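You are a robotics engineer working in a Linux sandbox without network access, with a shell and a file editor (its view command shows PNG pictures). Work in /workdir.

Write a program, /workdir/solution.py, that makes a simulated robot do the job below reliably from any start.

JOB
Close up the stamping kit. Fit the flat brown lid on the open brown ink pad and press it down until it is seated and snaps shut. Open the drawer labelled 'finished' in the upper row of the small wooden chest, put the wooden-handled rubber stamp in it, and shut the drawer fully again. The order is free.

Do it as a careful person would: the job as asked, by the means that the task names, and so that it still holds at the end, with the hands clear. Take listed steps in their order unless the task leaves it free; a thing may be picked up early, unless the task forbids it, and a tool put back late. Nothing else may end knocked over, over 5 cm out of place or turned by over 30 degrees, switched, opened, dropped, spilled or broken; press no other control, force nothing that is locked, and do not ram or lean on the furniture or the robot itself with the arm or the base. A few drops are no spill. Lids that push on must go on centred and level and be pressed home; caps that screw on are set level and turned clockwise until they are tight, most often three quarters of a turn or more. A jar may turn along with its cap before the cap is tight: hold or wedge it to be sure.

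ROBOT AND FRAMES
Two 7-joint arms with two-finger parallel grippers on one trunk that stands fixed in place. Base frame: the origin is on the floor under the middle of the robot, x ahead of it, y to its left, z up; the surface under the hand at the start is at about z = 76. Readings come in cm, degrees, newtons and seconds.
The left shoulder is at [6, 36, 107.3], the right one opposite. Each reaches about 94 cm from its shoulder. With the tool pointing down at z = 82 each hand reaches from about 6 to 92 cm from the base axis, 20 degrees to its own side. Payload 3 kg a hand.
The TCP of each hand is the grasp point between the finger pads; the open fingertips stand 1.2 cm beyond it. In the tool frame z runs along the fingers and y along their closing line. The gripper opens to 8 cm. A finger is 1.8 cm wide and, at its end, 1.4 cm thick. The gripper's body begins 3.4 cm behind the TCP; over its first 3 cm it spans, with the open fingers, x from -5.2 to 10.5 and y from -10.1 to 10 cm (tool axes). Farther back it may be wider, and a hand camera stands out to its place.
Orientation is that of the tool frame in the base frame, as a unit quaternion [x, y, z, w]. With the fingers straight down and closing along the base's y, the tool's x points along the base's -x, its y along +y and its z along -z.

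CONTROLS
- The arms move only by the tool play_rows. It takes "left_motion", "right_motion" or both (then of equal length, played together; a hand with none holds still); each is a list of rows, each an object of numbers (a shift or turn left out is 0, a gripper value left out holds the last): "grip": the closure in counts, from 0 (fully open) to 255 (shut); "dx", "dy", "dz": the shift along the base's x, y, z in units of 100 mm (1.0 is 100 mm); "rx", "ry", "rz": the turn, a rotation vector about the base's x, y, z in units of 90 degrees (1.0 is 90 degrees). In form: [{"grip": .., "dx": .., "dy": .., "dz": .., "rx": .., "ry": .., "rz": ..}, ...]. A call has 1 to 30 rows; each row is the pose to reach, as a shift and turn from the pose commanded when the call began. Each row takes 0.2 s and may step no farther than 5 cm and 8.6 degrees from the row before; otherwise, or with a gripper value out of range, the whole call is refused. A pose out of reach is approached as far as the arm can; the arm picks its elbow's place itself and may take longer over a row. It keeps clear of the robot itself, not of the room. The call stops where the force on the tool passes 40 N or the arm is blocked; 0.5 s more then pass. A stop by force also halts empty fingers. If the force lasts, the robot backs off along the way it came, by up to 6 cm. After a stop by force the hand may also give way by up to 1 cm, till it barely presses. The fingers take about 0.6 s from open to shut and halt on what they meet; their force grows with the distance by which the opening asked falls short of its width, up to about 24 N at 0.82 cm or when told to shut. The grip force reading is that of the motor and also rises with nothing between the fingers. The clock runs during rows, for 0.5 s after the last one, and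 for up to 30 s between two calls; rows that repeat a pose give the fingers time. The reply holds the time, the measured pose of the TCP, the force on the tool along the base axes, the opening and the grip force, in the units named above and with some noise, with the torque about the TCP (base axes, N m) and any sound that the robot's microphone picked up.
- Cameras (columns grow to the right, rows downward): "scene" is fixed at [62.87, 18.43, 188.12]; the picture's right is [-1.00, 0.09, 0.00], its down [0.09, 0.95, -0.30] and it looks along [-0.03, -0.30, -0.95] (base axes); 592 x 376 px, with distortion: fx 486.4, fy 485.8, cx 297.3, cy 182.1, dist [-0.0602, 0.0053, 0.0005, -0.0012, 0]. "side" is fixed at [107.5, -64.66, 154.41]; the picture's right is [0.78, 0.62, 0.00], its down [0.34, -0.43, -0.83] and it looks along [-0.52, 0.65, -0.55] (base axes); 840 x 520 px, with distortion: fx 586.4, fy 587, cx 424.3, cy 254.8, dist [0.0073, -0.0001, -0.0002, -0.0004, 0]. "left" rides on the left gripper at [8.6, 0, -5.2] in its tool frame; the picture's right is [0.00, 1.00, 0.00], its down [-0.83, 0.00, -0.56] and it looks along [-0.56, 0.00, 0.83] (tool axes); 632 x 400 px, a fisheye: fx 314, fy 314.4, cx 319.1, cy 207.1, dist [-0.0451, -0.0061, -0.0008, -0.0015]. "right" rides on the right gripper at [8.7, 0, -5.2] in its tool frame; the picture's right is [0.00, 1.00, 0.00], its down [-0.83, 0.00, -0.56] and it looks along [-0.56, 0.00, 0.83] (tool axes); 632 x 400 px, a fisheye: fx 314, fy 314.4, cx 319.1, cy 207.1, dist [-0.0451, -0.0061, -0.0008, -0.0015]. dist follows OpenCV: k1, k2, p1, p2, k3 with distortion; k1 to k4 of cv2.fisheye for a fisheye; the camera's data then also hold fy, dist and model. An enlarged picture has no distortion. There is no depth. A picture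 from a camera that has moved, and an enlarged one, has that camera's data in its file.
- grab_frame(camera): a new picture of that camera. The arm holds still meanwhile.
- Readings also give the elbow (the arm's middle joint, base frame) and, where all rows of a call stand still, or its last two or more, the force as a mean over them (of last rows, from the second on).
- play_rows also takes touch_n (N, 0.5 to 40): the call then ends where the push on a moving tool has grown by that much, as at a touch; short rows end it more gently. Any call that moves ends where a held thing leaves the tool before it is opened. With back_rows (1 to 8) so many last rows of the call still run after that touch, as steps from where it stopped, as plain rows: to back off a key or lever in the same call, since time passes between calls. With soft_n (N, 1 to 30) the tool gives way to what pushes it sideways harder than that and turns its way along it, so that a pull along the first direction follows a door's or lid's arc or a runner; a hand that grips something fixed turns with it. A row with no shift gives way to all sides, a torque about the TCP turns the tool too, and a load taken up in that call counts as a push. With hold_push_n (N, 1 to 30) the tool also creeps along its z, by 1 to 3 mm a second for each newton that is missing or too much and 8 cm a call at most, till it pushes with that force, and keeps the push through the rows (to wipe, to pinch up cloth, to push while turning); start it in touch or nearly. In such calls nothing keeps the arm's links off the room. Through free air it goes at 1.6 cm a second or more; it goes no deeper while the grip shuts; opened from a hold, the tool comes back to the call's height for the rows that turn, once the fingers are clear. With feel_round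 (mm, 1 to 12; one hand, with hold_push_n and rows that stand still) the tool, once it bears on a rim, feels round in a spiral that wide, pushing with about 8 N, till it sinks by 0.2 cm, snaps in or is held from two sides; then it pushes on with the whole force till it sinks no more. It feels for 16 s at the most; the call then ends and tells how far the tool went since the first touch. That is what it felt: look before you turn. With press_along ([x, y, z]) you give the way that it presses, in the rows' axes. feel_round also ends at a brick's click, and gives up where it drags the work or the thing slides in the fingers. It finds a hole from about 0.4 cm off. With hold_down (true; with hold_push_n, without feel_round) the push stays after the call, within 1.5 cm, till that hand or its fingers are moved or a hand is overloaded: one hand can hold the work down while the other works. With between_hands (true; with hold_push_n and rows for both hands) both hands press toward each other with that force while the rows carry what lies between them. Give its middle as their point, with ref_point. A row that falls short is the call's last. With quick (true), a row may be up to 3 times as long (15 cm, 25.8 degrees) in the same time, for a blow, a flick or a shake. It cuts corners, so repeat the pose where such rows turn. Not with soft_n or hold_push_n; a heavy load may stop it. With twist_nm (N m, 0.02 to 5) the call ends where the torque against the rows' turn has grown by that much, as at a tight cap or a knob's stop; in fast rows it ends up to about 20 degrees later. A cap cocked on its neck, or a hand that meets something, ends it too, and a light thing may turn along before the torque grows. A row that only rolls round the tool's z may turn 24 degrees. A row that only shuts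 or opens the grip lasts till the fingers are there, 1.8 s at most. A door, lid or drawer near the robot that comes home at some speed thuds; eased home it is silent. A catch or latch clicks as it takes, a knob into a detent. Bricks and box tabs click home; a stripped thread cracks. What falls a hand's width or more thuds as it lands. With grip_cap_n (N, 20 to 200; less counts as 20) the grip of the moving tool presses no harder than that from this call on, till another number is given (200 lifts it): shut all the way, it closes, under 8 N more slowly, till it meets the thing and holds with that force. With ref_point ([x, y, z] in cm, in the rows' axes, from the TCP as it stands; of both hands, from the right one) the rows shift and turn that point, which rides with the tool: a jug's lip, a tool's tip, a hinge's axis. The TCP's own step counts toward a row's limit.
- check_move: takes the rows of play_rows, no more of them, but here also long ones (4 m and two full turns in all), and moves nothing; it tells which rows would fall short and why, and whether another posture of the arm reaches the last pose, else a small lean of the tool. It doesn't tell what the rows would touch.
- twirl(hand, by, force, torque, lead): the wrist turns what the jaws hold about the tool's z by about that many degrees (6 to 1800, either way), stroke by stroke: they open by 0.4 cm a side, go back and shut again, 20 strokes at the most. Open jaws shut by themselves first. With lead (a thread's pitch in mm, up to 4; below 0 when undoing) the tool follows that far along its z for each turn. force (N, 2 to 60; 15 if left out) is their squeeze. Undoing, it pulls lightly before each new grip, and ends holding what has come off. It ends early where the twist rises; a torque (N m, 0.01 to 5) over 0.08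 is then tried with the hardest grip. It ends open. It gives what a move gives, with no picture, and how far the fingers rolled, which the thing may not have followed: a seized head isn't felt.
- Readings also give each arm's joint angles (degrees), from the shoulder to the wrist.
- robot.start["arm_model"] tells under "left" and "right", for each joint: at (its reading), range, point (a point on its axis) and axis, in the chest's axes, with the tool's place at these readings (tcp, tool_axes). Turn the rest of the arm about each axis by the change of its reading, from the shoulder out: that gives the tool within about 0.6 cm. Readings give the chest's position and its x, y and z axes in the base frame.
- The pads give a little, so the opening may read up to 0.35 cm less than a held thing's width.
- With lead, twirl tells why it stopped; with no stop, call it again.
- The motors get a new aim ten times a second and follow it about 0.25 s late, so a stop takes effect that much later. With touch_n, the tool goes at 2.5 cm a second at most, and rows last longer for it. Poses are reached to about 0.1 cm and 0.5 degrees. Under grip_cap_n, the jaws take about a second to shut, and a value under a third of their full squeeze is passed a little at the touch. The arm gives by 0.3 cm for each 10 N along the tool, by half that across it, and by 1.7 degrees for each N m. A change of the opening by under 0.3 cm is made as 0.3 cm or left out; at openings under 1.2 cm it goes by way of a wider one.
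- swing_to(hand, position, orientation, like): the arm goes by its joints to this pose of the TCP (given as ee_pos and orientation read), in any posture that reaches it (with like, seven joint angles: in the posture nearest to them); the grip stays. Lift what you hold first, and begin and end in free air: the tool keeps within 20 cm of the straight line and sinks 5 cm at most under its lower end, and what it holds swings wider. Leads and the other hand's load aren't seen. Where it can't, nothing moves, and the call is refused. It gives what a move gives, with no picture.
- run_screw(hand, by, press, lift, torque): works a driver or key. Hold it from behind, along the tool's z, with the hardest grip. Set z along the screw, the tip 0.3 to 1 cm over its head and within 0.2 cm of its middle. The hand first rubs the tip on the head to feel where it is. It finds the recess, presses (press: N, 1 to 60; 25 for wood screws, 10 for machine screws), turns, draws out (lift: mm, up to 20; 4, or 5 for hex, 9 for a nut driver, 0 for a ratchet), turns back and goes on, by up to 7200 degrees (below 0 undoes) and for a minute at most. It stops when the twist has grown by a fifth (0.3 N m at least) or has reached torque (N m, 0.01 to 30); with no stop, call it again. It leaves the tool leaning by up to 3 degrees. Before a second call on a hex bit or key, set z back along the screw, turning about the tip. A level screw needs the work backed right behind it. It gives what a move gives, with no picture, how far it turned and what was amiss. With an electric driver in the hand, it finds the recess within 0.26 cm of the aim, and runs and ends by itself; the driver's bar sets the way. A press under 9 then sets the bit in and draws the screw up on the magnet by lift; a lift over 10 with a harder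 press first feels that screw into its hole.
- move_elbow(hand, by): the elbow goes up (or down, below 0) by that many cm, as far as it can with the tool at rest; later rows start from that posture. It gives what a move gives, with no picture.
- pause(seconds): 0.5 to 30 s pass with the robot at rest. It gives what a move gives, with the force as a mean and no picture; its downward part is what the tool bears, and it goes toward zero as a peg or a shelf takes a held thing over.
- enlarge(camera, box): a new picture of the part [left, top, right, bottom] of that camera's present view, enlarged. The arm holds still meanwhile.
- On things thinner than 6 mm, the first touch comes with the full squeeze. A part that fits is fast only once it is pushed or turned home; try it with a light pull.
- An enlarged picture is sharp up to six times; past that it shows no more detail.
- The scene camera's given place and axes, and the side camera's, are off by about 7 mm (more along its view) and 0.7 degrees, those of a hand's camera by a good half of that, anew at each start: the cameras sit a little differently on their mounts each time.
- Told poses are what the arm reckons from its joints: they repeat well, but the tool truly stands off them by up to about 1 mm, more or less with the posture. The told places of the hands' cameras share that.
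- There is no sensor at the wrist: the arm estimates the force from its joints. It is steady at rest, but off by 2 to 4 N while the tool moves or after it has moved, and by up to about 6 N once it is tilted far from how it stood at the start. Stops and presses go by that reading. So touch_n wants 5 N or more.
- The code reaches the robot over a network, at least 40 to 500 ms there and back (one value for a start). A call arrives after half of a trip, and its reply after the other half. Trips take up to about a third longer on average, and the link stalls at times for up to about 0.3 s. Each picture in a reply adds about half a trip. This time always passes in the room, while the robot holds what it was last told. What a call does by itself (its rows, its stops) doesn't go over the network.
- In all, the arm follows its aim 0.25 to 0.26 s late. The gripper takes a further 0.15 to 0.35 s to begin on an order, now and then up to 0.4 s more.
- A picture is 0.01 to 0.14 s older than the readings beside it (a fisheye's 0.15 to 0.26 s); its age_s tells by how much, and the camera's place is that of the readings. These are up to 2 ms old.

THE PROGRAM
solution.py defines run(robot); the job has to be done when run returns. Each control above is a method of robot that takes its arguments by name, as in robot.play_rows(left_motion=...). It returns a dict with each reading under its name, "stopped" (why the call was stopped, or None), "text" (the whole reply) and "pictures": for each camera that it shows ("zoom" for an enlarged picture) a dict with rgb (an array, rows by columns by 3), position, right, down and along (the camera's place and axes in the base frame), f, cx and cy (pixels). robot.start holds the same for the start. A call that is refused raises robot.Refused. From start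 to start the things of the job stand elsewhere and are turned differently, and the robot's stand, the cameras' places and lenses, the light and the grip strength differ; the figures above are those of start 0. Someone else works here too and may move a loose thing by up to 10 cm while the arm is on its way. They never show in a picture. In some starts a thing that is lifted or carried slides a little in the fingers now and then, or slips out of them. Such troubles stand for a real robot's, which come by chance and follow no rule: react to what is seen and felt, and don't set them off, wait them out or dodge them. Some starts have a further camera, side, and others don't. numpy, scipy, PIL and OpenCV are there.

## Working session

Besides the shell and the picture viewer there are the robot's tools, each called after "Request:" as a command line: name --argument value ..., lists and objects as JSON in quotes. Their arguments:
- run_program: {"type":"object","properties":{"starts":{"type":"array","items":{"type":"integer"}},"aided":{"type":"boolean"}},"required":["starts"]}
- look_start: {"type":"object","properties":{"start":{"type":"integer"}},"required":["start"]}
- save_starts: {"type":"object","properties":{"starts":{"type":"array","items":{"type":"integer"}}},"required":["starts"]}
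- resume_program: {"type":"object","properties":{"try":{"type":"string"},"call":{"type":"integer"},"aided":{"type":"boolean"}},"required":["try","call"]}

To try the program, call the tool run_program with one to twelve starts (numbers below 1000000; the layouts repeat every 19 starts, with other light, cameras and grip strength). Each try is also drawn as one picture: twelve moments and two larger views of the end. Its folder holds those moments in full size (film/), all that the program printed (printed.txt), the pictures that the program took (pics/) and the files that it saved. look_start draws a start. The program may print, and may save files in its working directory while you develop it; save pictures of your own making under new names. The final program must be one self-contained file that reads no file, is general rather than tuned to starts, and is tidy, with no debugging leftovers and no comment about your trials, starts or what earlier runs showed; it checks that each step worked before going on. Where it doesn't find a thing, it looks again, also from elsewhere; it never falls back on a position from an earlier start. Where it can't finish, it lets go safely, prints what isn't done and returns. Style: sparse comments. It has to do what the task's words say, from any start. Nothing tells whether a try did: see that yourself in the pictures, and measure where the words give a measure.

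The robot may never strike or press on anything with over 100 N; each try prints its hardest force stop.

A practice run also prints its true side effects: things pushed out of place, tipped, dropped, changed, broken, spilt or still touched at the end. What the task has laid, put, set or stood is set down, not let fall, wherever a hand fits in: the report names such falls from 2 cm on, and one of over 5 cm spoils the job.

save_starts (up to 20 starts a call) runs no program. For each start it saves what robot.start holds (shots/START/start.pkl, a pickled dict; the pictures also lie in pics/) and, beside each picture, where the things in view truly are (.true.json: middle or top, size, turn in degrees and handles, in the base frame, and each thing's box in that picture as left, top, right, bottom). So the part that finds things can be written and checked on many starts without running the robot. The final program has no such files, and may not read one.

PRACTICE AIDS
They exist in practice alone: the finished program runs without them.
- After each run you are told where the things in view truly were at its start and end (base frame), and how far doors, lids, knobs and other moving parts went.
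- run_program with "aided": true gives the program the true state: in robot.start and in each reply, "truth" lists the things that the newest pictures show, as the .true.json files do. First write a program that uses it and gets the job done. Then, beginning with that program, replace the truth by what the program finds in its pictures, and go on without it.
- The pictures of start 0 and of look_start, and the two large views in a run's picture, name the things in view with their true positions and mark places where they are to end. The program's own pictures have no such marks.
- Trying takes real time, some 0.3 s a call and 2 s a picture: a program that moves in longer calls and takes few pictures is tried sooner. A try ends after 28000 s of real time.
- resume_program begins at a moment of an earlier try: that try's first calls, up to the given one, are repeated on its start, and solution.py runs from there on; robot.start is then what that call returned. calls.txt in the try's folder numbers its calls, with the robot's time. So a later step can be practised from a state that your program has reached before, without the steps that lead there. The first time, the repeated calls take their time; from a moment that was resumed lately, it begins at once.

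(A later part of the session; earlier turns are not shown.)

```bash
cd /workdir/dev; cat p1_geom.py p2_view.py
```

```text
"""Close up the stamping kit: stamp into the 'finished' drawer, lid onto the ink pad.

Lengths are in cm and angles in degrees, in the base frame.
"""
from collections import namedtuple
from functools import cached_property

import cv2
import numpy as np
from scipy.ndimage import maximum_filter
from scipy.optimize import least_squares
from scipy.spatial.transform import Rotation

TABLE = 76.0
UP = np.array([0.0, 0.0, 1.0])
DOWN = np.diag([-1.0, 1.0, -1.0])
TIP = 1.2  # fingertips beyond the TCP
PALM = 3.4  # gripper body behind the TCP


# ---------------------------------------------------------------- geometry

def turn(axes, *angles):
    return Rotation.from_euler(axes, angles if len(angles) > 1 else angles[0], degrees=True).as_matrix()


def tool(yaw, tilt=0.0):
    """Tool axes: fingers down, leaning by tilt toward the heading yaw, the camera behind them."""
    return turn("ZY", yaw, -tilt) @ DOWN


def nearest(angle, to, period=180.0):
    return to + (angle - to + period / 2) % period - period / 2


def unit(v):
    return v / (np.linalg.norm(v, axis=-1, keepdims=True) + 1e-12)


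def heading(v):
    return float(np.degrees(np.arctan2(v[1], v[0])))


def at_height(p, z):
    return np.array([p[0], p[1], z])


def gap(a, b):
    return float(np.hypot(a[0] - b[0], a[1] - b[1]))


def toward(yaw):
    return turn("z", yaw)[:, 0]


def distance_to(points, place, half):
    """Distance in plan from a rectangle at place (x, y, yaw) with these half sizes."""
    local = (points[..., :2] - place[:2]) @ turn("z", place[2])[:2, :2]
    return np.linalg.norm(np.maximum(np.abs(local) - half, 0), axis=-1)


class Prism:
    """Upright box or cylinder with rounded edges, as a part of a thing's shape."""

    def __init__(self, length, width, z0, z1, rounding=0.0, sides=4, centre=(0.0, 0.0), sharp_foot=False):
        half = np.array([length, width]) / 2 - rounding
        if sides == 4:
            ring = np.array([[1, 1], [-1, 1], [-1, -1], [1, -1]]) * half
        else:
            a = np.arange(sides) * 2 * np.pi / sides
            ring = np.c_[np.cos(a), np.sin(a)] * half
        ring = ring + centre
        self.rounding, self.sides, self.sharp_foot = rounding, sides, sharp_foot
        self.low = np.c_[ring, np.full(sides, z0 + (0 if sharp_foot else rounding))]
        self.high = np.c_[ring, np.full(sides, z1 - rounding)]
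        self.walls = unit(np.cross(np.roll(self.low, -1, 0) - self.low, UP))
        self.normals = np.vstack([self.walls, UP, -UP])
        self.limits = np.r_[(self.walls * self.low).sum(1) + rounding, z1, -z0]

    def span(self, eye, points, grow=0.0):
        """Where the rays from eye (0) through the points (1) enter and leave; enter > leave is a miss."""
        rate = (points - eye) @ self.normals.T
        t = (self.limits + grow - self.normals @ eye) / np.where(np.abs(rate) < 1e-9, 1e-9, rate)
        return np.where(rate < 0, t, -np.inf).max(1), np.where(rate >= 0, t, np.inf).min(1)

    def edges(self, eye, spacing):
        """Points, tangents, outward normals and kinds (0 crease, 1 silhouette, 2 at the foot) of the edges in sight."""
        wall = self.walls @ eye > self.limits[:-2] - self.rounding
        top, foot = eye[2] > self.high[0, 2], eye[2] < self.low[0, 2]
        middle = (self.low.mean(0) + self.high.mean(0)) / 2
        out = []
        for i in range(self.sides):
            j = (i + 1) % self.sides
            for a, b, one, other, kind in ((self.high[i], self.high[j], wall[i], top, "top"),
                                           (self.low[i], self.low[j], wall[i], foot, "foot"),
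                                           (self.low[i], self.high[i], wall[i], wall[i - 1], "post")):
                if not (one or other) or (one and other and kind == "post" and self.sides > 4):
                    continue
                n = max(1, int(round(np.linalg.norm(b - a) / spacing)))
                p = a + (np.arange(n)[:, None] + 0.5) / n * (b - a)
                along = np.tile(unit(b - a), (n, 1))
                across = unit(np.cross(p - eye, along))
                across *= np.sign(((p - middle) * across).sum(1, keepdims=True) + 1e-9)
                if kind == "foot" and self.sharp_foot:
                    p = p + self.rounding * self.walls[i]
                elif one != other:
                    p = p + self.rounding * across
                else:
                    faces = {"top": UP, "foot": -UP, "post": self.walls[i - 1]}[kind] + self.walls[i]
                    p = p + self.rounding * unit(faces)
                out.append(np.c_[p, along, across, np.full(n, (one != other) * (1 + (kind == "foot")))])
        return np.vstack(out)


# How an edge shows, going outward: weights of brightness, redness and yellowness, and whether either sign will do.
NONE, ANY = (0, 0, 0, 0), (1, 0, 0, 1)
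OFF_BROWN, ONTO_BROWN, OFF_WHITE = (0.7, -3, 0, 0), (0, 3, 1.5, 0), (-1, 0, 3, 0)

# A prism with the look of its edges: against the room, against other parts, between its faces and at its foot.
Part = namedtuple("Part", "prism rim inner crease foot", defaults=(NONE,) * 4)


def outline(shape, eye, spacing):
    """Visible edge samples of a list of parts: point, tangent, outward normal and look."""
    out = []
    for part in shape:
        e = part.prism.edges(eye, spacing)
        hidden, kind = np.zeros(len(e), bool), e[:, 9].astype(int)
        for other in shape:
            if other is not part:
                enter, leave = other.prism.span(eye, e[:, :3])
                hidden |= (enter < leave) & (enter < 0.995)
                kind[(enter < leave) & (kind == 1)] = 3
        look = np.array([part.crease, part.rim, part.foot, part.inner], float)[kind]
        out.append(np.c_[e[:, :9], look][~hidden & look.any(1)])
    return np.vstack(out)


LID_TOP, PAD_TOP, SEAT = 1.1, 1.3, 0.7
LID_BODY = Prism(9.2, 6.0, 0, LID_TOP, 0.15, sharp_foot=True)
LID = [Part(LID_BODY, OFF_BROWN)]
HELD_LID = [Part(LID_BODY, OFF_BROWN, foot=OFF_BROWN)]
PAD = [Part(Prism(9.38, 6.1, 0, SEAT, 0.08, sharp_foot=True), OFF_BROWN),
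       Part(Prism(7.77, 4.62, SEAT, PAD_TOP, sharp_foot=True), inner=ONTO_BROWN)]
STAMP = [Part(Prism(5.0, 3.5, 0.45, 2.55, 0.22), ANY, ANY, ANY),
         Part(Prism(1.1, 1.1, 2.55, 4.45, sides=8), ANY, ANY),
         Part(Prism(2.45, 2.45, 4.35, 5.9, 0.4, sides=16), ANY, ANY, NONE, ANY)]

# A way to rest: the thing's axes and origin over its place, the height and width to grip it at, and its symmetry.
Rest = namedtuple("Rest", "axes origin grip width period")
FLAT = Rest(np.eye(3), (0, 0, 0), 1.45, 6.0, 180)
STANDING = Rest(turn("z", 90), (0, 0, 0), 5.3, 2.45, 180)
LYING = (Rest(turn("zy", 90, 90), (-1.5, 0, 1.75), 3.4, 5.0, 360), Rest(turn("y", 90), (-1.5, 0, 2.5), 4.8, 3.5, 360))


def resting(place, rest=FLAT, level=TABLE):
    """Axes and origin of a thing that rests at place (x, y, yaw)."""
    frame = turn("z", place[2])
    return frame @ rest.axes, at_height(place, level) + frame @ rest.origin


# The chest's frame lies on the table under the middle knobs, with x pointing into the chest.
COLUMNS, KNOB_Z = (-12.8, 0.0, 12.8), (13.4, 3.8)
FRONT, LABEL_OVER_KNOB, DRAWER_FLOOR, CHEST_TOP, PULL = 1.8, 3.6, 11.1, 20.0, 11.7
CHEST_BODY = Prism(21.5, 40.5, 0, CHEST_TOP + 0.5, centre=(9.2, 0))


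def label(column, knob_z=KNOB_Z[0]):
    z = knob_z + LABEL_OVER_KNOB
    return Part(Prism(0.02, 6.0, z - 0.9, z + 0.9, centre=(FRONT, column)), OFF_WHITE, OFF_WHITE, NONE, OFF_WHITE)


# The word 'finished' in the labels' handwriting, at 0.06 by 0.08 cm a character.
WORD = """
........................................................
.......#...........................#................#...
.....####........................####..............###..
.....#..#........................##.#.............##.#..
....##.##.#...........#.........##.##.............##.#..
....##.#.###.........##.........##.#..............#..#..
...####.........................###..............##.#...
..#########..##.###..##....#...#######...###....#####...
...##...###..######.##....##...#######..#####.######....
...##.#.##..#######.##...####..######..##.##.##..##.....
...##.#.##..###.##..##..##.##..###.##..####..##..##.....
...##.#.#######.#########.########.#################....
...##.#..##..#...##..##...####..#...##...###..##..#.....
...##.#.................................................
...####.................................................
...###..................................................
........................................................
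........................................................
"""


# ---------------------------------------------------------------- pictures

def blur(image, sigma):
    return cv2.GaussianBlur(image, (0, 0), sigma)


class View:
    """A hand camera's picture. mount is that camera's shared correction: a shift and a turn in its own axes."""

    def __init__(self, picture, mount, tcp, axes, opening):
        self.lens, self.mount, self.tcp, self.axes = picture, mount, tcp, axes
        self.rgb = picture["rgb"]
        self.told = np.array(picture["position"], float)
        self.told_axes = Rotation.from_matrix(np.array([picture[k] for k in ("right", "down", "along")]).T).as_matrix()
        self.fingers = [Prism(2.4, 4.4, -4.5, TIP + 0.2, centre=(0, s * (opening / 2 + 1.9))) for s in (-1, 1)]
        self.fingers.append(Prism(8, 21, -12, -PALM - 0.6))
        r, g, b = np.log(blur(self.rgb.astype(np.float32), 0.8) + 6).transpose(2, 0, 1)
        self.channels = np.dstack([g, r - g, g - b])

    @cached_property
    def edge_field(self):
        """Brightness edges as a doubled-angle direction field, of length up to 1."""
        g = self.channels[..., 0]
        dv, du = np.gradient(blur(g, 0.6) - 0.8 * blur(g, 4))
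        return blur(np.dstack([du * du - dv * dv, 2 * du * dv]), 1) / (blur(du * du + dv * dv, 1) + 0.012 ** 2)[..., None]

    def camera(self, mount=None):
        m = self.mount if mount is None else mount
        return self.told + self.told_axes @ m[:3], self.told_axes @ Rotation.from_rotvec(m[3:], degrees=True).as_matrix()

    def project(self, points, mount=None):
        eye, axes = self.camera(mount)
        x, y, z = np.moveaxis((points - eye) @ axes, -1, 0)
        lens = self.lens
        if lens.get("model") == "fisheye":
            r = np.hypot(x, y) + 1e-9
            a = np.minimum(np.arctan2(r, z), 1.3)
            gain = a * np.polyval([*lens["dist"][::-1], 1], a * a) / r
        else:
            gain = 1 / np.maximum(z, 1e-3)
        return np.stack([x * gain * lens["f"] + lens["cx"], y * gain * lens.get("fy", lens["f"]) + lens["cy"]], -1)

    def sees(self, points, blockers=()):
        """Which points lie in the picture, clear of the fingers and of the (prism, axes, origin) blockers."""
        flat = points.reshape(-1, 3)
        eye, axes = self.camera()
        uv = self.project(flat)
        ok = (uv > 3).all(1) & (uv < np.array(self.rgb.shape[1::-1]) - 4).all(1) & (unit(flat - eye) @ axes[:, 2] > 0.53)
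        for part, frame, origin in [(f, self.axes, self.tcp) for f in self.fingers] + list(blockers):
            enter, leave = part.span((eye - origin) @ frame, (flat - origin) @ frame)
            ok &= ~((enter < leave) & (enter < 0.99) & (leave > 0))
        return ok.reshape(points.shape[:-1])

    def sample(self, uv, image=None):
        uv = uv.astype(np.float32)
        return cv2.remap(self.channels if image is None else image, uv[..., 0], uv[..., 1], cv2.INTER_LINEAR,
                         borderMode=cv2.BORDER_REPLICATE)

    def edge_samples(self, shape, axes, origin, spacing, blockers=()):
        """The shape's edge samples in sight: points in its own frame, pixels, picture normals, channel weights."""
        e = outline(shape, (self.camera()[0] - origin) @ axes, spacing)
        e = e[self.sees(e[:, :3] @ axes.T + origin, blockers)]
        uv, ahead, aside = (self.project(p @ axes.T + origin) for p in
                            (e[:, :3], e[:, :3] + 0.05 * e[:, 3:6], e[:, :3] + 0.05 * e[:, 6:9]))
        normal = unit(ahead - uv)[:, ::-1] * [1, -1]
        normal *= np.sign(((aside - uv) * normal).sum(1, keepdims=True) + 1e-12)
        return e[:, :3], uv, normal, e[:, 9:]

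    def find_edges(self, uv, normal, look, reach):
        """Offset along each normal of the best edge within reach pixels, and its strength."""
        steps = np.arange(-reach - 5, reach + 5.25, 0.5)
        lines = uv[:, None] + steps[None, :, None] * normal[:, None]
        side = normal[:, None, ::-1] * [1, -1]
        profile = sum(self.sample(lines + s * side) for s in (-2, -1, 0, 1, 2)) / 5
        profile = (profile * look[:, None, :3]).sum(2)
        slope = np.gradient(profile, 0.5, axis=1)
        slope = cv2.GaussianBlur(slope, (9, 1), 1.3) - 0.7 * cv2.GaussianBlur(slope, (21, 1), 7)
        slope = np.where(look[:, 3:] > 0, np.abs(slope), slope)
        merit = np.where(np.abs(steps) <= reach, slope * (1 - 0.5 * (steps / reach) ** 2), -np.inf)
        k, rows = merit.argmax(1), np.arange(len(uv))
        before, peak, after = slope[rows, k - 1], slope[rows, k], slope[rows, k + 1]
        shift = np.clip((before - after) / (2 * np.minimum(before - 2 * peak + after, -1e-9)), -1, 1)
        return steps[k] + 0.5 * shift, peak


Fit = namedtuple("Fit", "x quality")


def fit(views, shape, place, x0, slack, reaches=(8, 4, 2.5, 2), faint=0.02, blockers=(), mount=None):
    """Fit a shape's edges to the pictures.

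    place(x, view) gives the shape's axes and origin; x may stray from x0 by about slack. If a mount is given,
    it is fitted too, in place. The quality is the share of edge samples that agree, in the worst view.
    """
    n = len(x0)
    prior, slack = np.array(x0, float), np.array(slack, float)
    x = prior.copy()
    if mount is not None:
        x, prior, slack = np.r_[x, mount], np.r_[prior, np.zeros(6)], np.r_[slack, np.full(6, 0.4)]
    for reach in reaches:
        data = []
        for view in views:
            axes, origin = place(x[:n], view)
            spacing = max(0.15, np.linalg.norm(view.camera()[0] - origin) / 90)
            points, uv, normal, look = view.edge_samples(shape, axes, origin, spacing, blockers)
            if len(points) < 12:
                return Fit(x[:n], 0.0)
            offset, strength = view.find_edges(uv, normal, look, reach)
            data.append((view, points, (uv * normal).sum(1) + offset, normal, np.clip(strength / faint - 0.3, 0, 1)))

        def misses(p):
            out = []
            for view, points, target, normal, _ in data:
                axes, origin = place(p[:n], view)
                uv = view.project(points @ axes.T + origin, None if mount is None else p[n:])
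                out.append((uv * normal).sum(1) - target)
            return out

        def cost(p):
            soft = max(0.6, reach / 4)
            return np.concatenate([np.sign(m) * soft * np.sqrt(np.log1p((m / soft) ** 2) * d[4] * 60 / len(m))
                                   for m, d in zip(misses(p), data)] + [(p - prior) / slack])

        start = x
        x = start + least_squares(lambda d: cost(start + d), np.zeros(len(x)), x_scale=slack, max_nfev=12, method="trf").x
        if mount is not None:
            mount[:] = x[n:]
    return Fit(x[:n], min(float(np.mean((np.abs(m) < 1.2) * d[4])) for m, d in zip(misses(x), data)))
```

```bash
cd /workdir/dev; cat p3_find.py p4_arm.py
```

```text
# ---------------------------------------------------------------- finding things

WORK_AREA = (20.0, 95.0, -62.0, 48.0)
Sighting = namedtuple("Sighting", "score place rest")


def around(p, radius):
    return p[0] - radius, p[0] + radius, p[1] - radius, p[1] + radius


def plan_view(view, area, level, cell, blockers=()):
    """The picture's channels laid flat at a level, the cells' places, and which are in sight."""
    x, y = np.meshgrid(np.arange(area[0], area[1], cell), np.arange(area[2], area[3], cell), indexing="ij")
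    points = np.dstack([x, y, np.full(x.shape, level)])
    return view.sample(view.project(points)), points, view.sees(points, blockers)


def peaks(score, size, floor, count):
    found = np.argwhere((score == maximum_filter(score, size)) & (score > floor))
    return sorted(map(tuple, found), key=lambda ij: -score[ij])[:count]


def find_flats(view, area, blockers):
    """Brown rectangles of the pad's size, sorted into lids and open pads."""
    cell = 0.25
    plan, points, seen = plan_view(view, area, TABLE + 0.9, cell, blockers)
    brown = np.where(seen, 3 * plan[..., 1] - 0.7 * plan[..., 0], 0).astype(np.float32)
    grid = np.dstack(np.mgrid[-28:29, -28:29]) * cell

    def bands(yaw):
        u, v = np.moveaxis(grid @ turn("z", yaw)[:2, :2], -1, 0)
        sides = [[(np.abs(b) < length) & (np.abs(a - half - d) < 0.26) for d in (-0.4, 0.75)]
                 for a, b, half, length in ((u, v, 4.65, 2.6), (-u, v, 4.65, 2.6), (v, u, 3.05, 4.2), (-v, u, 3.05, 4.2))]
        return np.array(sides), (np.abs(u) < 3.3) & (np.abs(v) < 1.7)

    def convolve(image, kernel):
        return cv2.filter2D(image, -1, kernel.astype(np.float32), borderType=cv2.BORDER_CONSTANT)

    yaws = np.arange(0, 180, 7.5)
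    scores = []
    for yaw in yaws:
        sides = bands(yaw)[0]
        steps = np.sort([convolve(brown, inside / inside.sum() - outside / outside.sum()) for inside, outside in sides], 0)
        whole = convolve(seen.astype(np.float32), sides.sum((0, 1)) / sides.sum()) > 0.97
        scores.append(whole * np.minimum((2 * steps[0] + steps[1]) / 3, 3 * steps[0] + 0.2))
    best, found = np.max(scores, 0), {"lid": [], "pad": []}
    padded = np.pad(plan, ((28, 28), (28, 28), (0, 0)), mode="edge")
    for i, j in peaks(best, 21, 0.2, 8):
        yaw = yaws[np.argmax([s[i, j] for s in scores])]
        sides, middle = bands(yaw)
        patch = padded[i:i + 57, j:j + 57]
        frame, table = (np.median(patch[sides[:, k].any(0)], 0) for k in (0, 1))
        frame, middle = frame - table, np.median(patch[middle], 0) - table
        name = "lid" if middle[1] > max(0.09, frame[1] - 0.05) else "pad" if middle[0] < -0.5 else None
        if name and frame[1] > 0.03:
            found[name].append(Sighting(float(best[i, j]), np.array([*points[i, j, :2], yaw]), FLAT))
    return found


def wood_spots(view, area, level, blockers):
    """Places where wood shows edges in more than one direction."""
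    plan, points, seen = plan_view(view, area, level + 2.5, 0.25, blockers)
    if seen.sum() < 400:
        return []
    colour = blur(plan, 1.5)
    table = np.percentile(colour[seen], 60, axis=0)
    wood = seen & (np.abs(colour[..., 1] - table[1]) < 0.08) & (colour[..., 2] - table[2] > -0.09)
    wood = cv2.erode(wood.astype(np.uint8), np.ones((3, 3))).astype(np.float32)
    field = view.sample(view.project(points), view.edge_field) * wood[..., None]
    spread = blur(np.linalg.norm(field, axis=2), 6) - 0.8 * np.linalg.norm(blur(field, 6), axis=2)
    return [points[ij] for ij in peaks(spread, 15, 0.03, 12)]


def clutter(view, spot):
    """How busy the picture is round a spot."""
    a = np.radians(np.arange(0, 360, 6))
    ring = np.vstack([spot + r * np.c_[np.cos(a), np.sin(a), 0 * a] for r in (5, 6, 7)])
    ring = ring[view.sees(ring)]
    if len(ring) < 30:
        return 1.0
    return float(np.median(np.linalg.norm(view.sample(view.project(ring)[None], view.edge_field), axis=2)))


def match_stamp(view, spot, rest, level, blockers):
    """The place near a spot where the picture's edges best run along the stamp's outline."""
    centre = at_height(spot, level + 3)
    rate = view.project(centre + np.eye(3)) - view.project(centre)
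    best = Sighting(0.0, np.array([*spot[:2], 0.0]), rest)
    for step, count, turns in ((0.2, 12, np.arange(0, rest.period, 12)), (0.07, 4, np.arange(-8, 9, 4))):
        shifts = step * np.mgrid[-count:count + 1, -count:count + 1, 0:1].reshape(3, -1).T
        for place in best.place + np.outer(turns, UP):
            _, uv, normal, _ = view.edge_samples(STAMP, *resting(place, rest, level), 0.45, blockers)
            if len(uv) > 35:
                field = view.sample(uv + (shifts @ rate)[:, None], view.edge_field)
                doubled = np.c_[normal[:, 0] ** 2 - normal[:, 1] ** 2, 2 * normal[:, 0] * normal[:, 1]]
                scores = (field * doubled).sum(2).mean(1)
                if scores.max() > best.score:
                    best = Sighting(float(scores.max()), place + shifts[scores.argmax()], rest)
    return best


def find_stamps(view, spots, rests, level, blockers):
    found = []
    for spot in spots:
        penalty = 0.5 * clutter(view, at_height(spot, level + 1.5))
        if penalty < 0.3:
            best = max((match_stamp(view, spot, rest, level, blockers) for rest in rests), key=lambda s: s.score)
            found.append(best._replace(score=best.score - penalty))
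    return sorted((s for s in found if s.score > 0.2), key=lambda s: -s.score)


def find_chest(views):
    """Search for two rows of three white labels over brass knobs."""
    x, y, yaw = np.meshgrid(np.arange(50, 105, 0.5), np.arange(-40, 50, 0.8), np.arange(-30, 31, 3.0), indexing="ij")
    cos, sin = np.cos(np.radians(yaw)), np.sin(np.radians(yaw))
    total = np.zeros(x.shape)
    area, cell = (40, 115, -60, 70), 0.25
    for view in views:
        for knob_z in KNOB_Z:
            for depth, height, contrast in ((0.0, knob_z, 0.15), (FRONT, knob_z + LABEL_OVER_KNOB, -0.05)):
                plan, _, seen = plan_view(view, area, TABLE + height, cell)
                spot = np.clip((blur(plan[..., 2], 1.5) - blur(plan[..., 2], 8)) / contrast, -0.3, 1) * seen
                for column in COLUMNS:
                    i = np.rint((x + cos * depth - sin * column - area[0]) / cell).astype(int)
                    j = np.rint((y + sin * depth + cos * column - area[2]) / cell).astype(int)
                    total += spot[i, j]
    k = np.unravel_index(total.argmax(), total.shape)
    return Sighting(float(total[k]) / (12 * len(views)), np.array([x[k], y[k], yaw[k]]), FLAT)


def word_match(view, chest, column):
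    """How well the label of an upper drawer reads 'finished', from -1 to 1."""
    axes, origin = resting(chest)
    y, z = np.meshgrid(np.arange(2.4, -2.4, -0.06), np.arange(0.88, -0.88, -0.08))
    points = np.dstack([np.full(y.shape, FRONT), y + column, z + KNOB_Z[0] + LABEL_OVER_KNOB])
    ink = -view.sample(view.project(points @ axes.T + origin))[..., 0]
    word = np.array([[c == "#" for c in row] for row in WORD.split()], np.float32)
    return float(cv2.matchTemplate(*(blur(a, 0.9) - blur(a, 4) for a in (ink, word)), cv2.TM_CCOEFF_NORMED).max())


def bare_table(view, blockers):
    """Points on the table's plane and how far bare wood reaches round each."""
    cell = 0.5
    plan, points, seen = plan_view(view, WORK_AREA, TABLE, cell, blockers)
    plan = blur(plan, 0.8)
    tint = np.abs(plan - np.median(plan[seen], 0))[..., 1:].max(2)
    bare = seen & (np.abs(plan - blur(plan, 3))[..., 0] < 0.07) & (tint < 0.12)
    return points.reshape(-1, 3), cell * cv2.distanceTransform(np.pad(bare, 1).astype(np.uint8), cv2.DIST_L2, 5)[1:-1, 1:-1].ravel()


# ---------------------------------------------------------------- arms

class Trouble(Exception):
    """A step did not work out."""


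def counts(width):
    return int(round(255 * (1 - width / 8)))


class Arm:
    def __init__(self, robot, side):
        self.robot, self.side = robot, side
        self.sign = 1 if side == "left" else -1
        self.shoulder = np.array([6.0, 36.0 * self.sign, 107.3])
        self.mount, self.calibrated = np.zeros(6), False
        self.load, self.yaw, self.heard = None, 0.0, ""
        self.read(robot.start)

    def read(self, reply):
        self.pos = np.array(reply[self.side + "_ee_pos"], float)
        self.axes = Rotation.from_quat(reply[self.side + "_orientation"]).as_matrix()
        self.opening, self.force = reply[self.side + "_opening"], np.array(reply[self.side + "_ft_force"])
        self.swivel = reply[self.side + "_joint angles"][2]
        self.yaw = nearest(heading(self.axes[:, 1]) - 90, self.yaw, 360)
        self.tilt = heading([-self.axes[2, 2], self.axes[:, 2] @ toward(self.yaw)])

    def outward(self, p):
        return heading(at_height(p, 0) - self.shoulder)

    def reaches(self, p):
        return gap(p, self.shoulder) < 77 and self.sign * p[1] > -27

    def play(self, rows, **options):
        reply = self.robot.play_rows(**{self.side + "_motion": rows}, **options)
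        self.read(reply)
        self.heard += str(reply.get("heard", ""))
        if self.load and self.opening < 0.6 * self.load.rest.width:
            thing, self.load = self.load, None
            thing.lose(np.array([*self.pos[:2], self.yaw]))
            raise Trouble(f"the {thing.name} slipped out of the fingers")
        return reply

    def move(self, pos, yaw=None, tilt=None, step=4.0, slack=0.6, **options):
        """Go straight to a pose, eased in and out. With touch_n, tells whether a touch ended the move."""
        goal = np.array([*pos, self.yaw if yaw is None else yaw, self.tilt if tilt is None else tilt])
        count = np.inf
        while count > 22:
            start = np.array([*self.pos, self.yaw, self.tilt])
            way = goal - start
            count = int(max(np.linalg.norm(way[:3]) / step, np.linalg.norm(way[3:]) / 6.5)) + 3
            shares = np.cumsum([min(i + 1, 3, count - i) for i in range(count)])
            rows = []
            for pose in start + np.outer(shares[:22] / shares[-1], way):
                spin = Rotation.from_matrix(tool(*pose[3:]) @ self.axes.T).as_rotvec(degrees=True)
                rows.append(dict(zip(("dx", "dy", "dz", "rx", "ry", "rz"), np.r_[(pose - start)[:3] / 10, spin / 90].tolist())))
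            reply = self.play(rows + rows[-1:], **options)
            if reply["stopped"]:
                if "touch_n" in options:
                    return True
                raise Trouble(f"the {self.side} arm was stopped: {reply['stopped']}")
            if count > 22 and np.linalg.norm([*self.pos, self.yaw, self.tilt] - start) < 0.5 * np.linalg.norm(pose - start):
                break
        if np.linalg.norm(self.pos - goal[:3]) > slack:
            raise Trouble(f"the {self.side} arm fell short")
        return False

    def raise_elbow(self):
        if abs(self.swivel) > 30 and not self.load:
            self.read(self.robot.move_elbow(hand=self.side, by=30))

    def jaws(self, width):
        self.play([{"grip": counts(width)}] * 3)

    def release(self, clearance):
        self.load = None
        self.jaws(min(8.0, self.opening + clearance))

    def look(self):
        picture = self.robot.grab_frame(camera=self.side)["pictures"][self.side]
        return View(picture, self.mount, self.pos, self.axes, self.opening)

    def zoom(self, view, point, radius):
        centre = view.project(point)
        half = view.lens["f"] * radius / np.linalg.norm(point - view.told)
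        box = np.clip(np.r_[centre - half, centre + half], 0, view.rgb.shape[1::-1] * 2).astype(int).tolist()
        picture = self.robot.enlarge(camera=self.side, box=box)["pictures"]["zoom"]
        return View(picture, self.mount, self.pos, self.axes, self.opening)
```

```bash
cd /workdir/dev; cat p5_job.py
```

```text
# ---------------------------------------------------------------- the job

VANTAGES = ((50, -24, 40), (52, 18, 40), (44, -4, 28), (44, -40, 28), (62, -24, 28), (44, 24, 28), (62, 2, 34))
CALIBRATION_VIEWS = ((-5, -8, 18, 0), (-5, 8, 18, 0), (0, 0, 9.5, 0), (0, 0, 11, 65), (0, 0, 11, -65))
HAND_PLAN = np.array([(x, y, 0) for x in np.linspace(-10.5, 5.2, 5) for y in np.linspace(-10.1, 10.1, 5)])


class Thing:
    def __init__(self, name, shape, rest, sure):
        self.name, self.shape, self.rest, self.sure = name, shape, rest, sure
        self.place, self.fallen, self.ruled_out = None, False, []

    def pose(self, place, view=None):
        return resting(place, self.rest)

    def lose(self, place):
        self.place, self.fallen = place, True


class Job:
    def __init__(self, robot):
        self.arms = self.left, self.right = Arm(robot, "left"), Arm(robot, "right")
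        self.lid = Thing("lid", LID, FLAT, 0.6)
        self.pad = Thing("pad", PAD, FLAT, 0.5)
        self.stamp = Thing("stamp", STAMP, STANDING, 0.33)
        self.chest, self.column, self.out = None, None, 0.0

    # ---- getting about

    def chest_point(self, x, y, z):
        axes, origin = resting(self.chest)
        return origin + axes @ (x, y, z)

    def chest_distance(self, points, out):
        if self.chest is None:
            return np.inf
        axes, origin = resting(self.chest)
        local = (points - origin) @ axes
        return min(distance_to(local, (9.3, 0, 0), (10.1, 19.8)).min(),
                   distance_to(local, (-out / 2, self.column or 0, 0), (out / 2 + 0.8, 6)).min())

    def blockers(self):
        if self.chest is None:
            return []
        drawer = Prism(self.out + 2, 12, 9.5, 19.5, centre=(-self.out / 2, self.column or 0))
        return [(part, *resting(self.chest)) for part in (CHEST_BODY, drawer)]

    def travel(self, arm, pos, yaw, tilt=0.0, slack=0.6):
        """Go to a pose over the top of whatever lies on the way, with the other arm parked."""
        for other in self.arms:
            if other is not arm and other.sign * other.pos[1] < 50:
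                self.park(other)
        self.go_over(arm, np.array(pos, float), yaw, tilt, slack)

    def go_over(self, arm, pos, yaw, tilt, slack):
        by_chest = self.chest_distance(np.linspace(arm.pos, pos, 20), self.out) < 12.5
        hang = max(arm.load.rest.grip, TIP) if arm.load else TIP
        safe = TABLE + hang + (CHEST_TOP + 2.5 if by_chest else 7.5)
        if gap(arm.pos, pos) < 1.5 and abs(yaw - arm.yaw) < 10:
            safe = 0
        step = 3.0 if arm.load else 4.0
        if arm.pos[2] < safe - 0.5:
            arm.move(at_height(arm.pos, safe), step=step, slack=3)
        if safe:
            arm.raise_elbow()
        arm.move(at_height(pos, max(pos[2], safe)), yaw, tilt, step, slack if pos[2] >= safe else 3)
        if pos[2] < safe:
            arm.move(pos, yaw, tilt, step, slack)

    def park(self, arm):
        if arm.pos[2] < TABLE + 24:
            arm.move(at_height(arm.pos, TABLE + 26), slack=np.inf)
        self.go_over(arm, np.array([36.0, 54.0 * arm.sign, TABLE + 44]), 0.0, 0.0, np.inf)

    def grip_yaw(self, arm, thing, place, out):
        """A heading of the hand that suits the thing, the wrist and the chest, or None."""
        twists = (0, 15, -15, 30, -30, 45, -45, 60, -60, 75, -75, 90) if thing.rest is STANDING else (0,)
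        outward = arm.outward(place)
        for twist in twists:
            options = [nearest(place[2] + twist + flip, outward, 360) for flip in (0, 180)]
            for yaw in sorted(options, key=lambda a: abs(a - outward)):
                hand = at_height(place, 0) + HAND_PLAN @ turn("z", yaw).T
                if abs(yaw - outward) < 105 and self.chest_distance(hand, out) > 0.5:
                    return yaw
        return None

    def arm_for(self, thing):
        if thing.place is None:
            self.search([thing])
        for arm in self.arms:
            if arm.reaches(thing.place):
                return arm
        return min(self.arms, key=lambda arm: gap(arm.shoulder, thing.place))

    # ---- looking

    def overlook(self, x, y, height):
        arm = self.left if y > -10 else self.right
        self.travel(arm, (min(x, 66), y, TABLE + height), 0.0, -15.0, np.inf)
        return arm.look()

    def sightings(self, view, thing, area, spots=()):
        blockers = self.blockers()
        if thing is not self.stamp:
            return find_flats(view, area, blockers)[thing.name]
        rests = (STANDING, *LYING) if thing.fallen else (STANDING,)
        return find_stamps(view, [*spots, *wood_spots(view, area, TABLE, blockers)], rests, TABLE, blockers)

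    def search(self, things, views=()):
        """Look from one place after another until the things are seen well, and keep the best sightings."""
        known = [(t.place[0] + 2, t.place[1], 28) for t in things if t.place is not None]
        best = {}
        for source in [*views, *known, *VANTAGES]:
            view = source if isinstance(source, View) else self.overlook(*source)
            for thing in things:
                for seen in self.sightings(view, thing, WORK_AREA):
                    doubt = 0.15 * sum(gap(seen.place, p) < 3 for p in thing.ruled_out)
                    if thing not in best or seen.score - doubt > best[thing].score:
                        best[thing] = seen._replace(score=seen.score - doubt)
            if all(t in best and best[t].score >= t.sure for t in things):
                break
        for thing in things:
            thing.place, thing.rest = best[thing][1:] if thing in best else (None, thing.rest)
        if not best:
            thing.fallen = True
            raise Trouble(f"the {thing.name} is nowhere to be seen")

    def refit(self, view, thing, blockers=()):
        """Take the thing's exact place from a close picture, if it shows there."""
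        blockers = [*self.blockers(), *blockers]
        if thing is self.stamp:
            found = self.sightings(view, thing, around(thing.place, 13), [thing.place])
            if not found or found[0].score < 0.27:
                return False
            thing.rest = found[0].rest
            thing.place = fit([view], STAMP, thing.pose, found[0].place, (0.2, 0.2, 4), (3, 2), 0.01, blockers).x
            return True
        result = fit([view], thing.shape, thing.pose, thing.place, (1, 1, 8), (14, 7, 3, 2), blockers=blockers)
        if result.quality < 0.8:
            starts = [s.place for s in find_flats(view, around(thing.place, 18), blockers)[thing.name]]
            result = max([result] + [fit([view], thing.shape, thing.pose, p, (1, 1, 8), blockers=blockers) for p in starts],
                         key=lambda f: f.quality)
        if result.quality > 0.6:
            thing.place = result.x
        return result.quality > 0.6

    def missing(self, thing):
        thing.ruled_out.append(thing.place)
        self.search([thing])
        raise Trouble(f"the {thing.name} was not where it had been seen")

    def inspect(self, arm, thing):
        """Hover over a thing until a close picture confirms its place; gives the heading to grip it with."""
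        self.calibrate(arm)
        for _ in range(4):
            yaw = self.grip_yaw(arm, thing, thing.place, self.out)
            if yaw is None or not gap(arm.shoulder, thing.place) < 81:
                raise Trouble(f"the {thing.name} is out of the {arm.side} hand's way")
            self.travel(arm, at_height(thing.place, TABLE + thing.rest.grip + 8), yaw)
            if not self.refit(arm.look(), thing):
                self.missing(thing)
            wanted = self.grip_yaw(arm, thing, thing.place, self.out)
            if gap(arm.pos, thing.place) < 1.5 and wanted is not None and abs(wanted - yaw) < 20:
                return wanted
        raise Trouble(f"the {thing.name} does not keep still")

    def calibrate(self, arm):
        """Find how the hand's camera really sits, from several views of the lid or the pad."""
        if arm.calibrated:
            return
        flats = [t for t in (self.lid, self.pad) if t.place is not None and gap(t.place, arm.shoulder) < 82]
        if not flats:
            self.search([self.lid, self.pad])
            raise Trouble("there is nothing to calibrate the camera on")
        thing = min(flats, key=lambda t: len(t.ruled_out))
        views, outward = [], arm.outward(thing.place)
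        for ahead, aside, height, twist in CALIBRATION_VIEWS:
            pos = at_height(thing.place, TABLE + height) + turn("z", outward) @ (ahead, aside, 0)
            pos -= toward(self.chest[2]) * max(0.0, 13 - self.chest_distance(pos, self.out))
            self.travel(arm, pos, outward + twist, slack=np.inf)
            views.append(arm.look())
            result = fit(views, thing.shape, thing.pose, thing.place, (2, 2, 10), (22, 12, 6, 3, 2),
                         blockers=self.blockers(), mount=arm.mount)
            if result.quality < 0.6:
                arm.mount[:] = 0
                self.missing(thing)
            thing.place = result.x
        arm.calibrated = True

    def survey(self):
        views = []
        for vantage in VANTAGES:
            views.append(self.overlook(*vantage))
            seen = find_chest(views[-1:])
            if seen.score > 0.6 and len(views) > 1:
                self.chest = seen.place
                return self.search([self.lid, self.pad, self.stamp], views)
        raise Trouble("the chest is nowhere to be seen")

    def view_chest(self):
        self.travel(self.left, self.chest_point(-12.5, 0, 32), self.chest[2], 12.0, np.inf)
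        return self.left.look()

    def read_chest(self):
        """Take the chest's exact place and find the upper drawer whose label reads 'finished'."""
        if self.chest is None:
            self.survey()
        if self.column is not None:
            return
        self.calibrate(self.left)
        view = self.view_chest()
        labels = [label(c, z) for c in COLUMNS for z in KNOB_Z]
        result = fit([view], labels, lambda x, _: resting(x), find_chest([view]).place, (2, 2, 5), (10, 6, 3, 2))
        if result.quality < 0.6:
            self.chest = None
            raise Trouble("the chest's labels do not show")
        self.chest = result.x
        zooms = [self.left.zoom(view, self.chest_point(FRONT, c, KNOB_Z[0] + LABEL_OVER_KNOB), 4.5) for c in COLUMNS]
        matches = [word_match(zoom, self.chest, c) for zoom, c in zip(zooms, COLUMNS)]
        if max(matches) < 0.72:
            raise Trouble("no label reads 'finished'")
        self.column = COLUMNS[int(np.argmax(matches))]

    def measure_drawer(self):
        """See from its label how far the drawer stands out."""
        view = self.view_chest()

        def pose(x, _):
            return turn("z", self.chest[2]), self.chest_point(-x[0], 0, 0)

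        best = max((fit([view], [label(self.column)], pose, [out], [1.0], (8, 3, 2)) for out in np.arange(0, 12.5)),
                   key=lambda f: f.quality)
        if best.quality < 0.6:
            raise Trouble("the drawer's label does not show")
        self.out = max(0.0, float(best.x[0]))

    # ---- handling

    def pick(self, arm, thing):
        yaw = self.inspect(arm, thing)
        grasp = at_height(thing.place, TABLE + thing.rest.grip)
        width = thing.rest.width
        arm.jaws(min(width + 2.5, 7.0))
        arm.move(grasp + 2.8 * UP, yaw, 0.0, 2.0)
        if not self.refit(arm.look(), thing) or gap(grasp, thing.place) > 0.5:
            raise Trouble(f"the {thing.name} is no longer between the fingers")
        if arm.move(grasp, yaw, 0.0, 0.4, touch_n=7):
            raise Trouble(f"the fingers met something beside the {thing.name}")
        arm.jaws(0)
        if abs(arm.opening - width) > 0.45:
            raise Trouble(f"the fingers missed the {thing.name}")
        arm.load = thing
        arm.move(grasp + 8 * UP, step=2.0)

    def set_down(self, arm, spot, level):
        """Lower the load until it stands on that level, and let go."""
        thing = arm.load
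        stand = at_height(spot, level + thing.rest.grip)
        touched = (arm.move(stand + 0.8 * UP, step=0.5, touch_n=8) or arm.move(stand - 1.2 * UP, step=0.15, touch_n=6))
        if not touched or arm.pos[2] > stand[2] + (1.5 if thing.rest is STANDING else 3.0):
            raise Trouble(f"the {thing.name} found no footing")
        arm.release(1.2)
        arm.move(arm.pos + 8 * UP, step=2.0)

    def put_back(self, arm, place):
        thing = arm.load
        yaw = self.grip_yaw(arm, thing, place, self.out)
        self.travel(arm, at_height(place, TABLE + thing.rest.grip + 8), arm.yaw if yaw is None else yaw)
        arm.move(at_height(place, TABLE + thing.rest.grip + 3), step=2.0)
        self.set_down(arm, place, TABLE)
        thing.place = np.array([*place[:2], arm.yaw])

    def free_spot(self, thing):
        """A bare place near the chest that both hands reach, clear of the open drawer."""
        middle = self.chest_point(-24, self.column - 8, 0)
        points, room = bare_table(self.overlook(*middle[:2], 32), self.blockers())
        order = np.argsort(np.linalg.norm(points - middle, axis=1))
        for point in points[order[room[order] > 5.5]]:
            if all(arm.reaches(point) for arm in self.arms) and self.chest_distance(point, PULL) > 13:
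                return np.array([*point[:2], self.chest[2]])
        raise Trouble(f"there is no free place for the {thing.name}")

    def bring_near(self, thing):
        spot = self.free_spot(thing)
        arm = self.arm_for(thing)
        self.pick(arm, thing)
        self.put_back(arm, spot)

    def slide_drawer(self, out):
        """Take the knob from above and in front, and pull or push the drawer to stand out that far."""
        arm, yaw, tilt = self.left, self.chest[2] - 180, -55.0
        back = -tool(yaw, tilt)[:, 2]

        def knob(out):
            return self.chest_point(-out - 0.1, self.column, KNOB_Z[0])

        self.travel(arm, knob(self.out / 2) + 15 * back + 12 * UP, yaw)
        arm.jaws(5.0)
        arm.move(knob(self.out) + 9 * back, yaw, tilt)
        arm.move(knob(self.out) + 3 * back, yaw, tilt)
        try:
            if arm.move(knob(self.out), yaw, tilt, 0.5, touch_n=10):
                raise Trouble("the fingers met something beside the knob")
            arm.jaws(0)
            if not 1.3 < arm.opening < 2.4:
                raise Trouble("the fingers missed the knob")
            self.out = PULL
            if not arm.move(knob(max(out, 0.7)), yaw, tilt, 0.5, touch_n=14) and out == 0:
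                arm.move(knob(-0.6), yaw, tilt, 0.1, touch_n=8)
                arm.move(arm.pos + 0.2 * toward(self.chest[2]), slack=np.inf)
        finally:
            arm.jaws(5.0)
            arm.move(arm.pos + 9 * back, slack=np.inf)
            arm.move(arm.pos + 12 * UP, yaw, 0.0, slack=np.inf)
            self.measure_drawer()
        if abs(self.out - out) > (0.25 if out == 0 else 0.6):
            raise Trouble(f"the drawer stands out by {self.out:.1f} cm")

    def stamp_spot(self):
        return self.chest_point(7.2 - self.out, self.column, DRAWER_FLOOR)

    def stamp_in_drawer(self):
        spot = self.stamp_spot()
        self.travel(self.left, spot + 16 * UP, self.chest[2], slack=np.inf)
        view = self.left.look()
        front = [(Prism(1.6, 12, 9.5, 19, centre=(FRONT + 0.8 - self.out, self.column)), *resting(self.chest))]
        return max(match_stamp(view, spot, rest, spot[2], front).score for rest in (STANDING, *LYING)) > 0.3

    def stow_stamp(self):
        self.read_chest()
        stamp, arm = self.stamp, self.left
        if self.arm_for(stamp) is not arm or self.grip_yaw(arm, stamp, stamp.place, PULL) is None:
            if self.grip_yaw(self.arm_for(stamp), stamp, stamp.place, self.out) is None:
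                self.shut_drawer()
            self.bring_near(stamp)
        if self.out < PULL - 0.6:
            self.slide_drawer(PULL)
        self.pick(arm, stamp)
        spot = self.stamp_spot()
        self.travel(arm, at_height(spot, TABLE + CHEST_TOP + 2.5 + stamp.rest.grip), self.chest[2])
        self.set_down(arm, spot, spot[2])
        stamp.place = None
        if not self.stamp_in_drawer():
            stamp.fallen = True
            raise Trouble("the stamp does not show in the drawer")

    def shut_drawer(self):
        if self.out > 0.25:
            self.slide_drawer(0)

    def line_up(self, arm):
        """See the pad and the held lid in one picture; gives the lid's offset, twist and pitch in the hand."""
        def in_hand(x, view):
            frame = view.axes @ DOWN
            return frame @ turn("YZ", x[4], x[3]), view.tcp + frame @ x[:3]

        for height in (12, 12, 22, 12, 12):
            yaw = nearest(self.pad.place[2], arm.outward(self.pad.place))
            pos = at_height(self.pad.place, TABLE + height) + 4.4 * toward(yaw)
            self.travel(arm, pos, yaw, slack=np.inf)
            view = arm.look()
            grip = fit([view], HELD_LID, in_hand, (0, 0, -FLAT.grip, 0, 0), (1, 0.1, 0.4, 1, 6), (24, 12, 6, 3, 2))
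            if grip.quality < 0.5:
                raise Trouble("the lid sits askew in the fingers")
            before = self.pad.place
            cover = Prism(9.8, 6.6, -0.3, LID_TOP + 0.3)
            if self.refit(view, self.pad, [(cover, *in_hand(grip.x, view))]) and height == 12 and gap(before, self.pad.place) < 1:
                return grip.x
            if not arm.reaches(self.pad.place):
                break
        raise Trouble("the pad does not show under the lid")

    def press_on(self, arm, grip):
        """Lower the lid onto the pad and press; tells whether it snapped shut."""
        yaw, tilt = nearest(self.pad.place[2] - grip[3], arm.yaw), grip[4]
        seated = at_height(self.pad.place, TABLE + SEAT) - tool(yaw, tilt) @ DOWN @ grip[:3]
        self.travel(arm, at_height(seated, arm.pos[2]), yaw, tilt)
        arm.heard = ""
        arm.move(seated + 1.4 * UP, yaw, tilt, 2.0)
        arm.move(seated + 1.0 * UP, yaw, tilt)
        if arm.move(seated - 0.55 * UP, yaw, tilt, 0.12, touch_n=6) and arm.pos[2] < seated[2] + 0.45:
            for push in (12, 19, 26, 30):
                arm.play([{"dz": 0.0}] * 8, hold_push_n=push)
                if "snap" in arm.heard:
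                    break
        if "snap" in arm.heard:
            arm.play([{"dz": 0.004 * max(arm.force[2], 0.0)}] * 2)
            return True
        arm.move(seated + 3 * UP, step=1.0, slack=np.inf)
        return False

    def close_pad(self):
        if self.chest is None:
            self.survey()
        arm = self.arm_for(self.pad)
        self.inspect(arm, self.pad)
        if self.lid.place is None:
            self.search([self.lid])
        if not arm.reaches(self.lid.place):
            self.bring_near(self.lid)
        self.pick(arm, self.lid)
        if not any(self.press_on(arm, self.line_up(arm)) for _ in range(2)):
            raise Trouble("the lid did not snap shut")
        arm.release(1.0)
        arm.move(arm.pos + 9 * UP, step=2.0)
        result = fit([arm.look()], LID, lambda x, _: resting(x, level=TABLE + x[3]), (*self.pad.place, SEAT), (1, 1, 8, 0.5),
                     (14, 7, 3, 2))
        if result.quality < 0.5 or abs(result.x[3] - SEAT) > 0.4:
            raise Trouble("the lid does not show on the pad")

    def let_go(self):
        """Put down what a hand holds and leave it open and raised."""
        for arm in self.arms:
            if arm.load:
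                arm.move(arm.pos + 3 * UP, slack=np.inf)
                self.put_back(arm, arm.load.place)
            arm.jaws(7.0)
            if arm.pos[2] < TABLE + 9:
                arm.move(arm.pos + 8 * UP, slack=np.inf)


def run(robot):
    job = Job(robot)
    steps = (("putting the stamp in the drawer", job.stow_stamp), ("shutting the drawer", job.shut_drawer),
             ("closing the ink pad", job.close_pad), ("parking", lambda: [job.park(arm) for arm in job.arms]))
    for name, step in steps:
        for _ in range(8):
            try:
                step()
                break
            except (Trouble, robot.Refused) as trouble:
                print(f"{name}: {trouble}")
                try:
                    job.let_go()
                except (Trouble, robot.Refused) as worse:
                    print(f"letting go: {worse}")
        else:
            print(f"NOT DONE: {name}")
```

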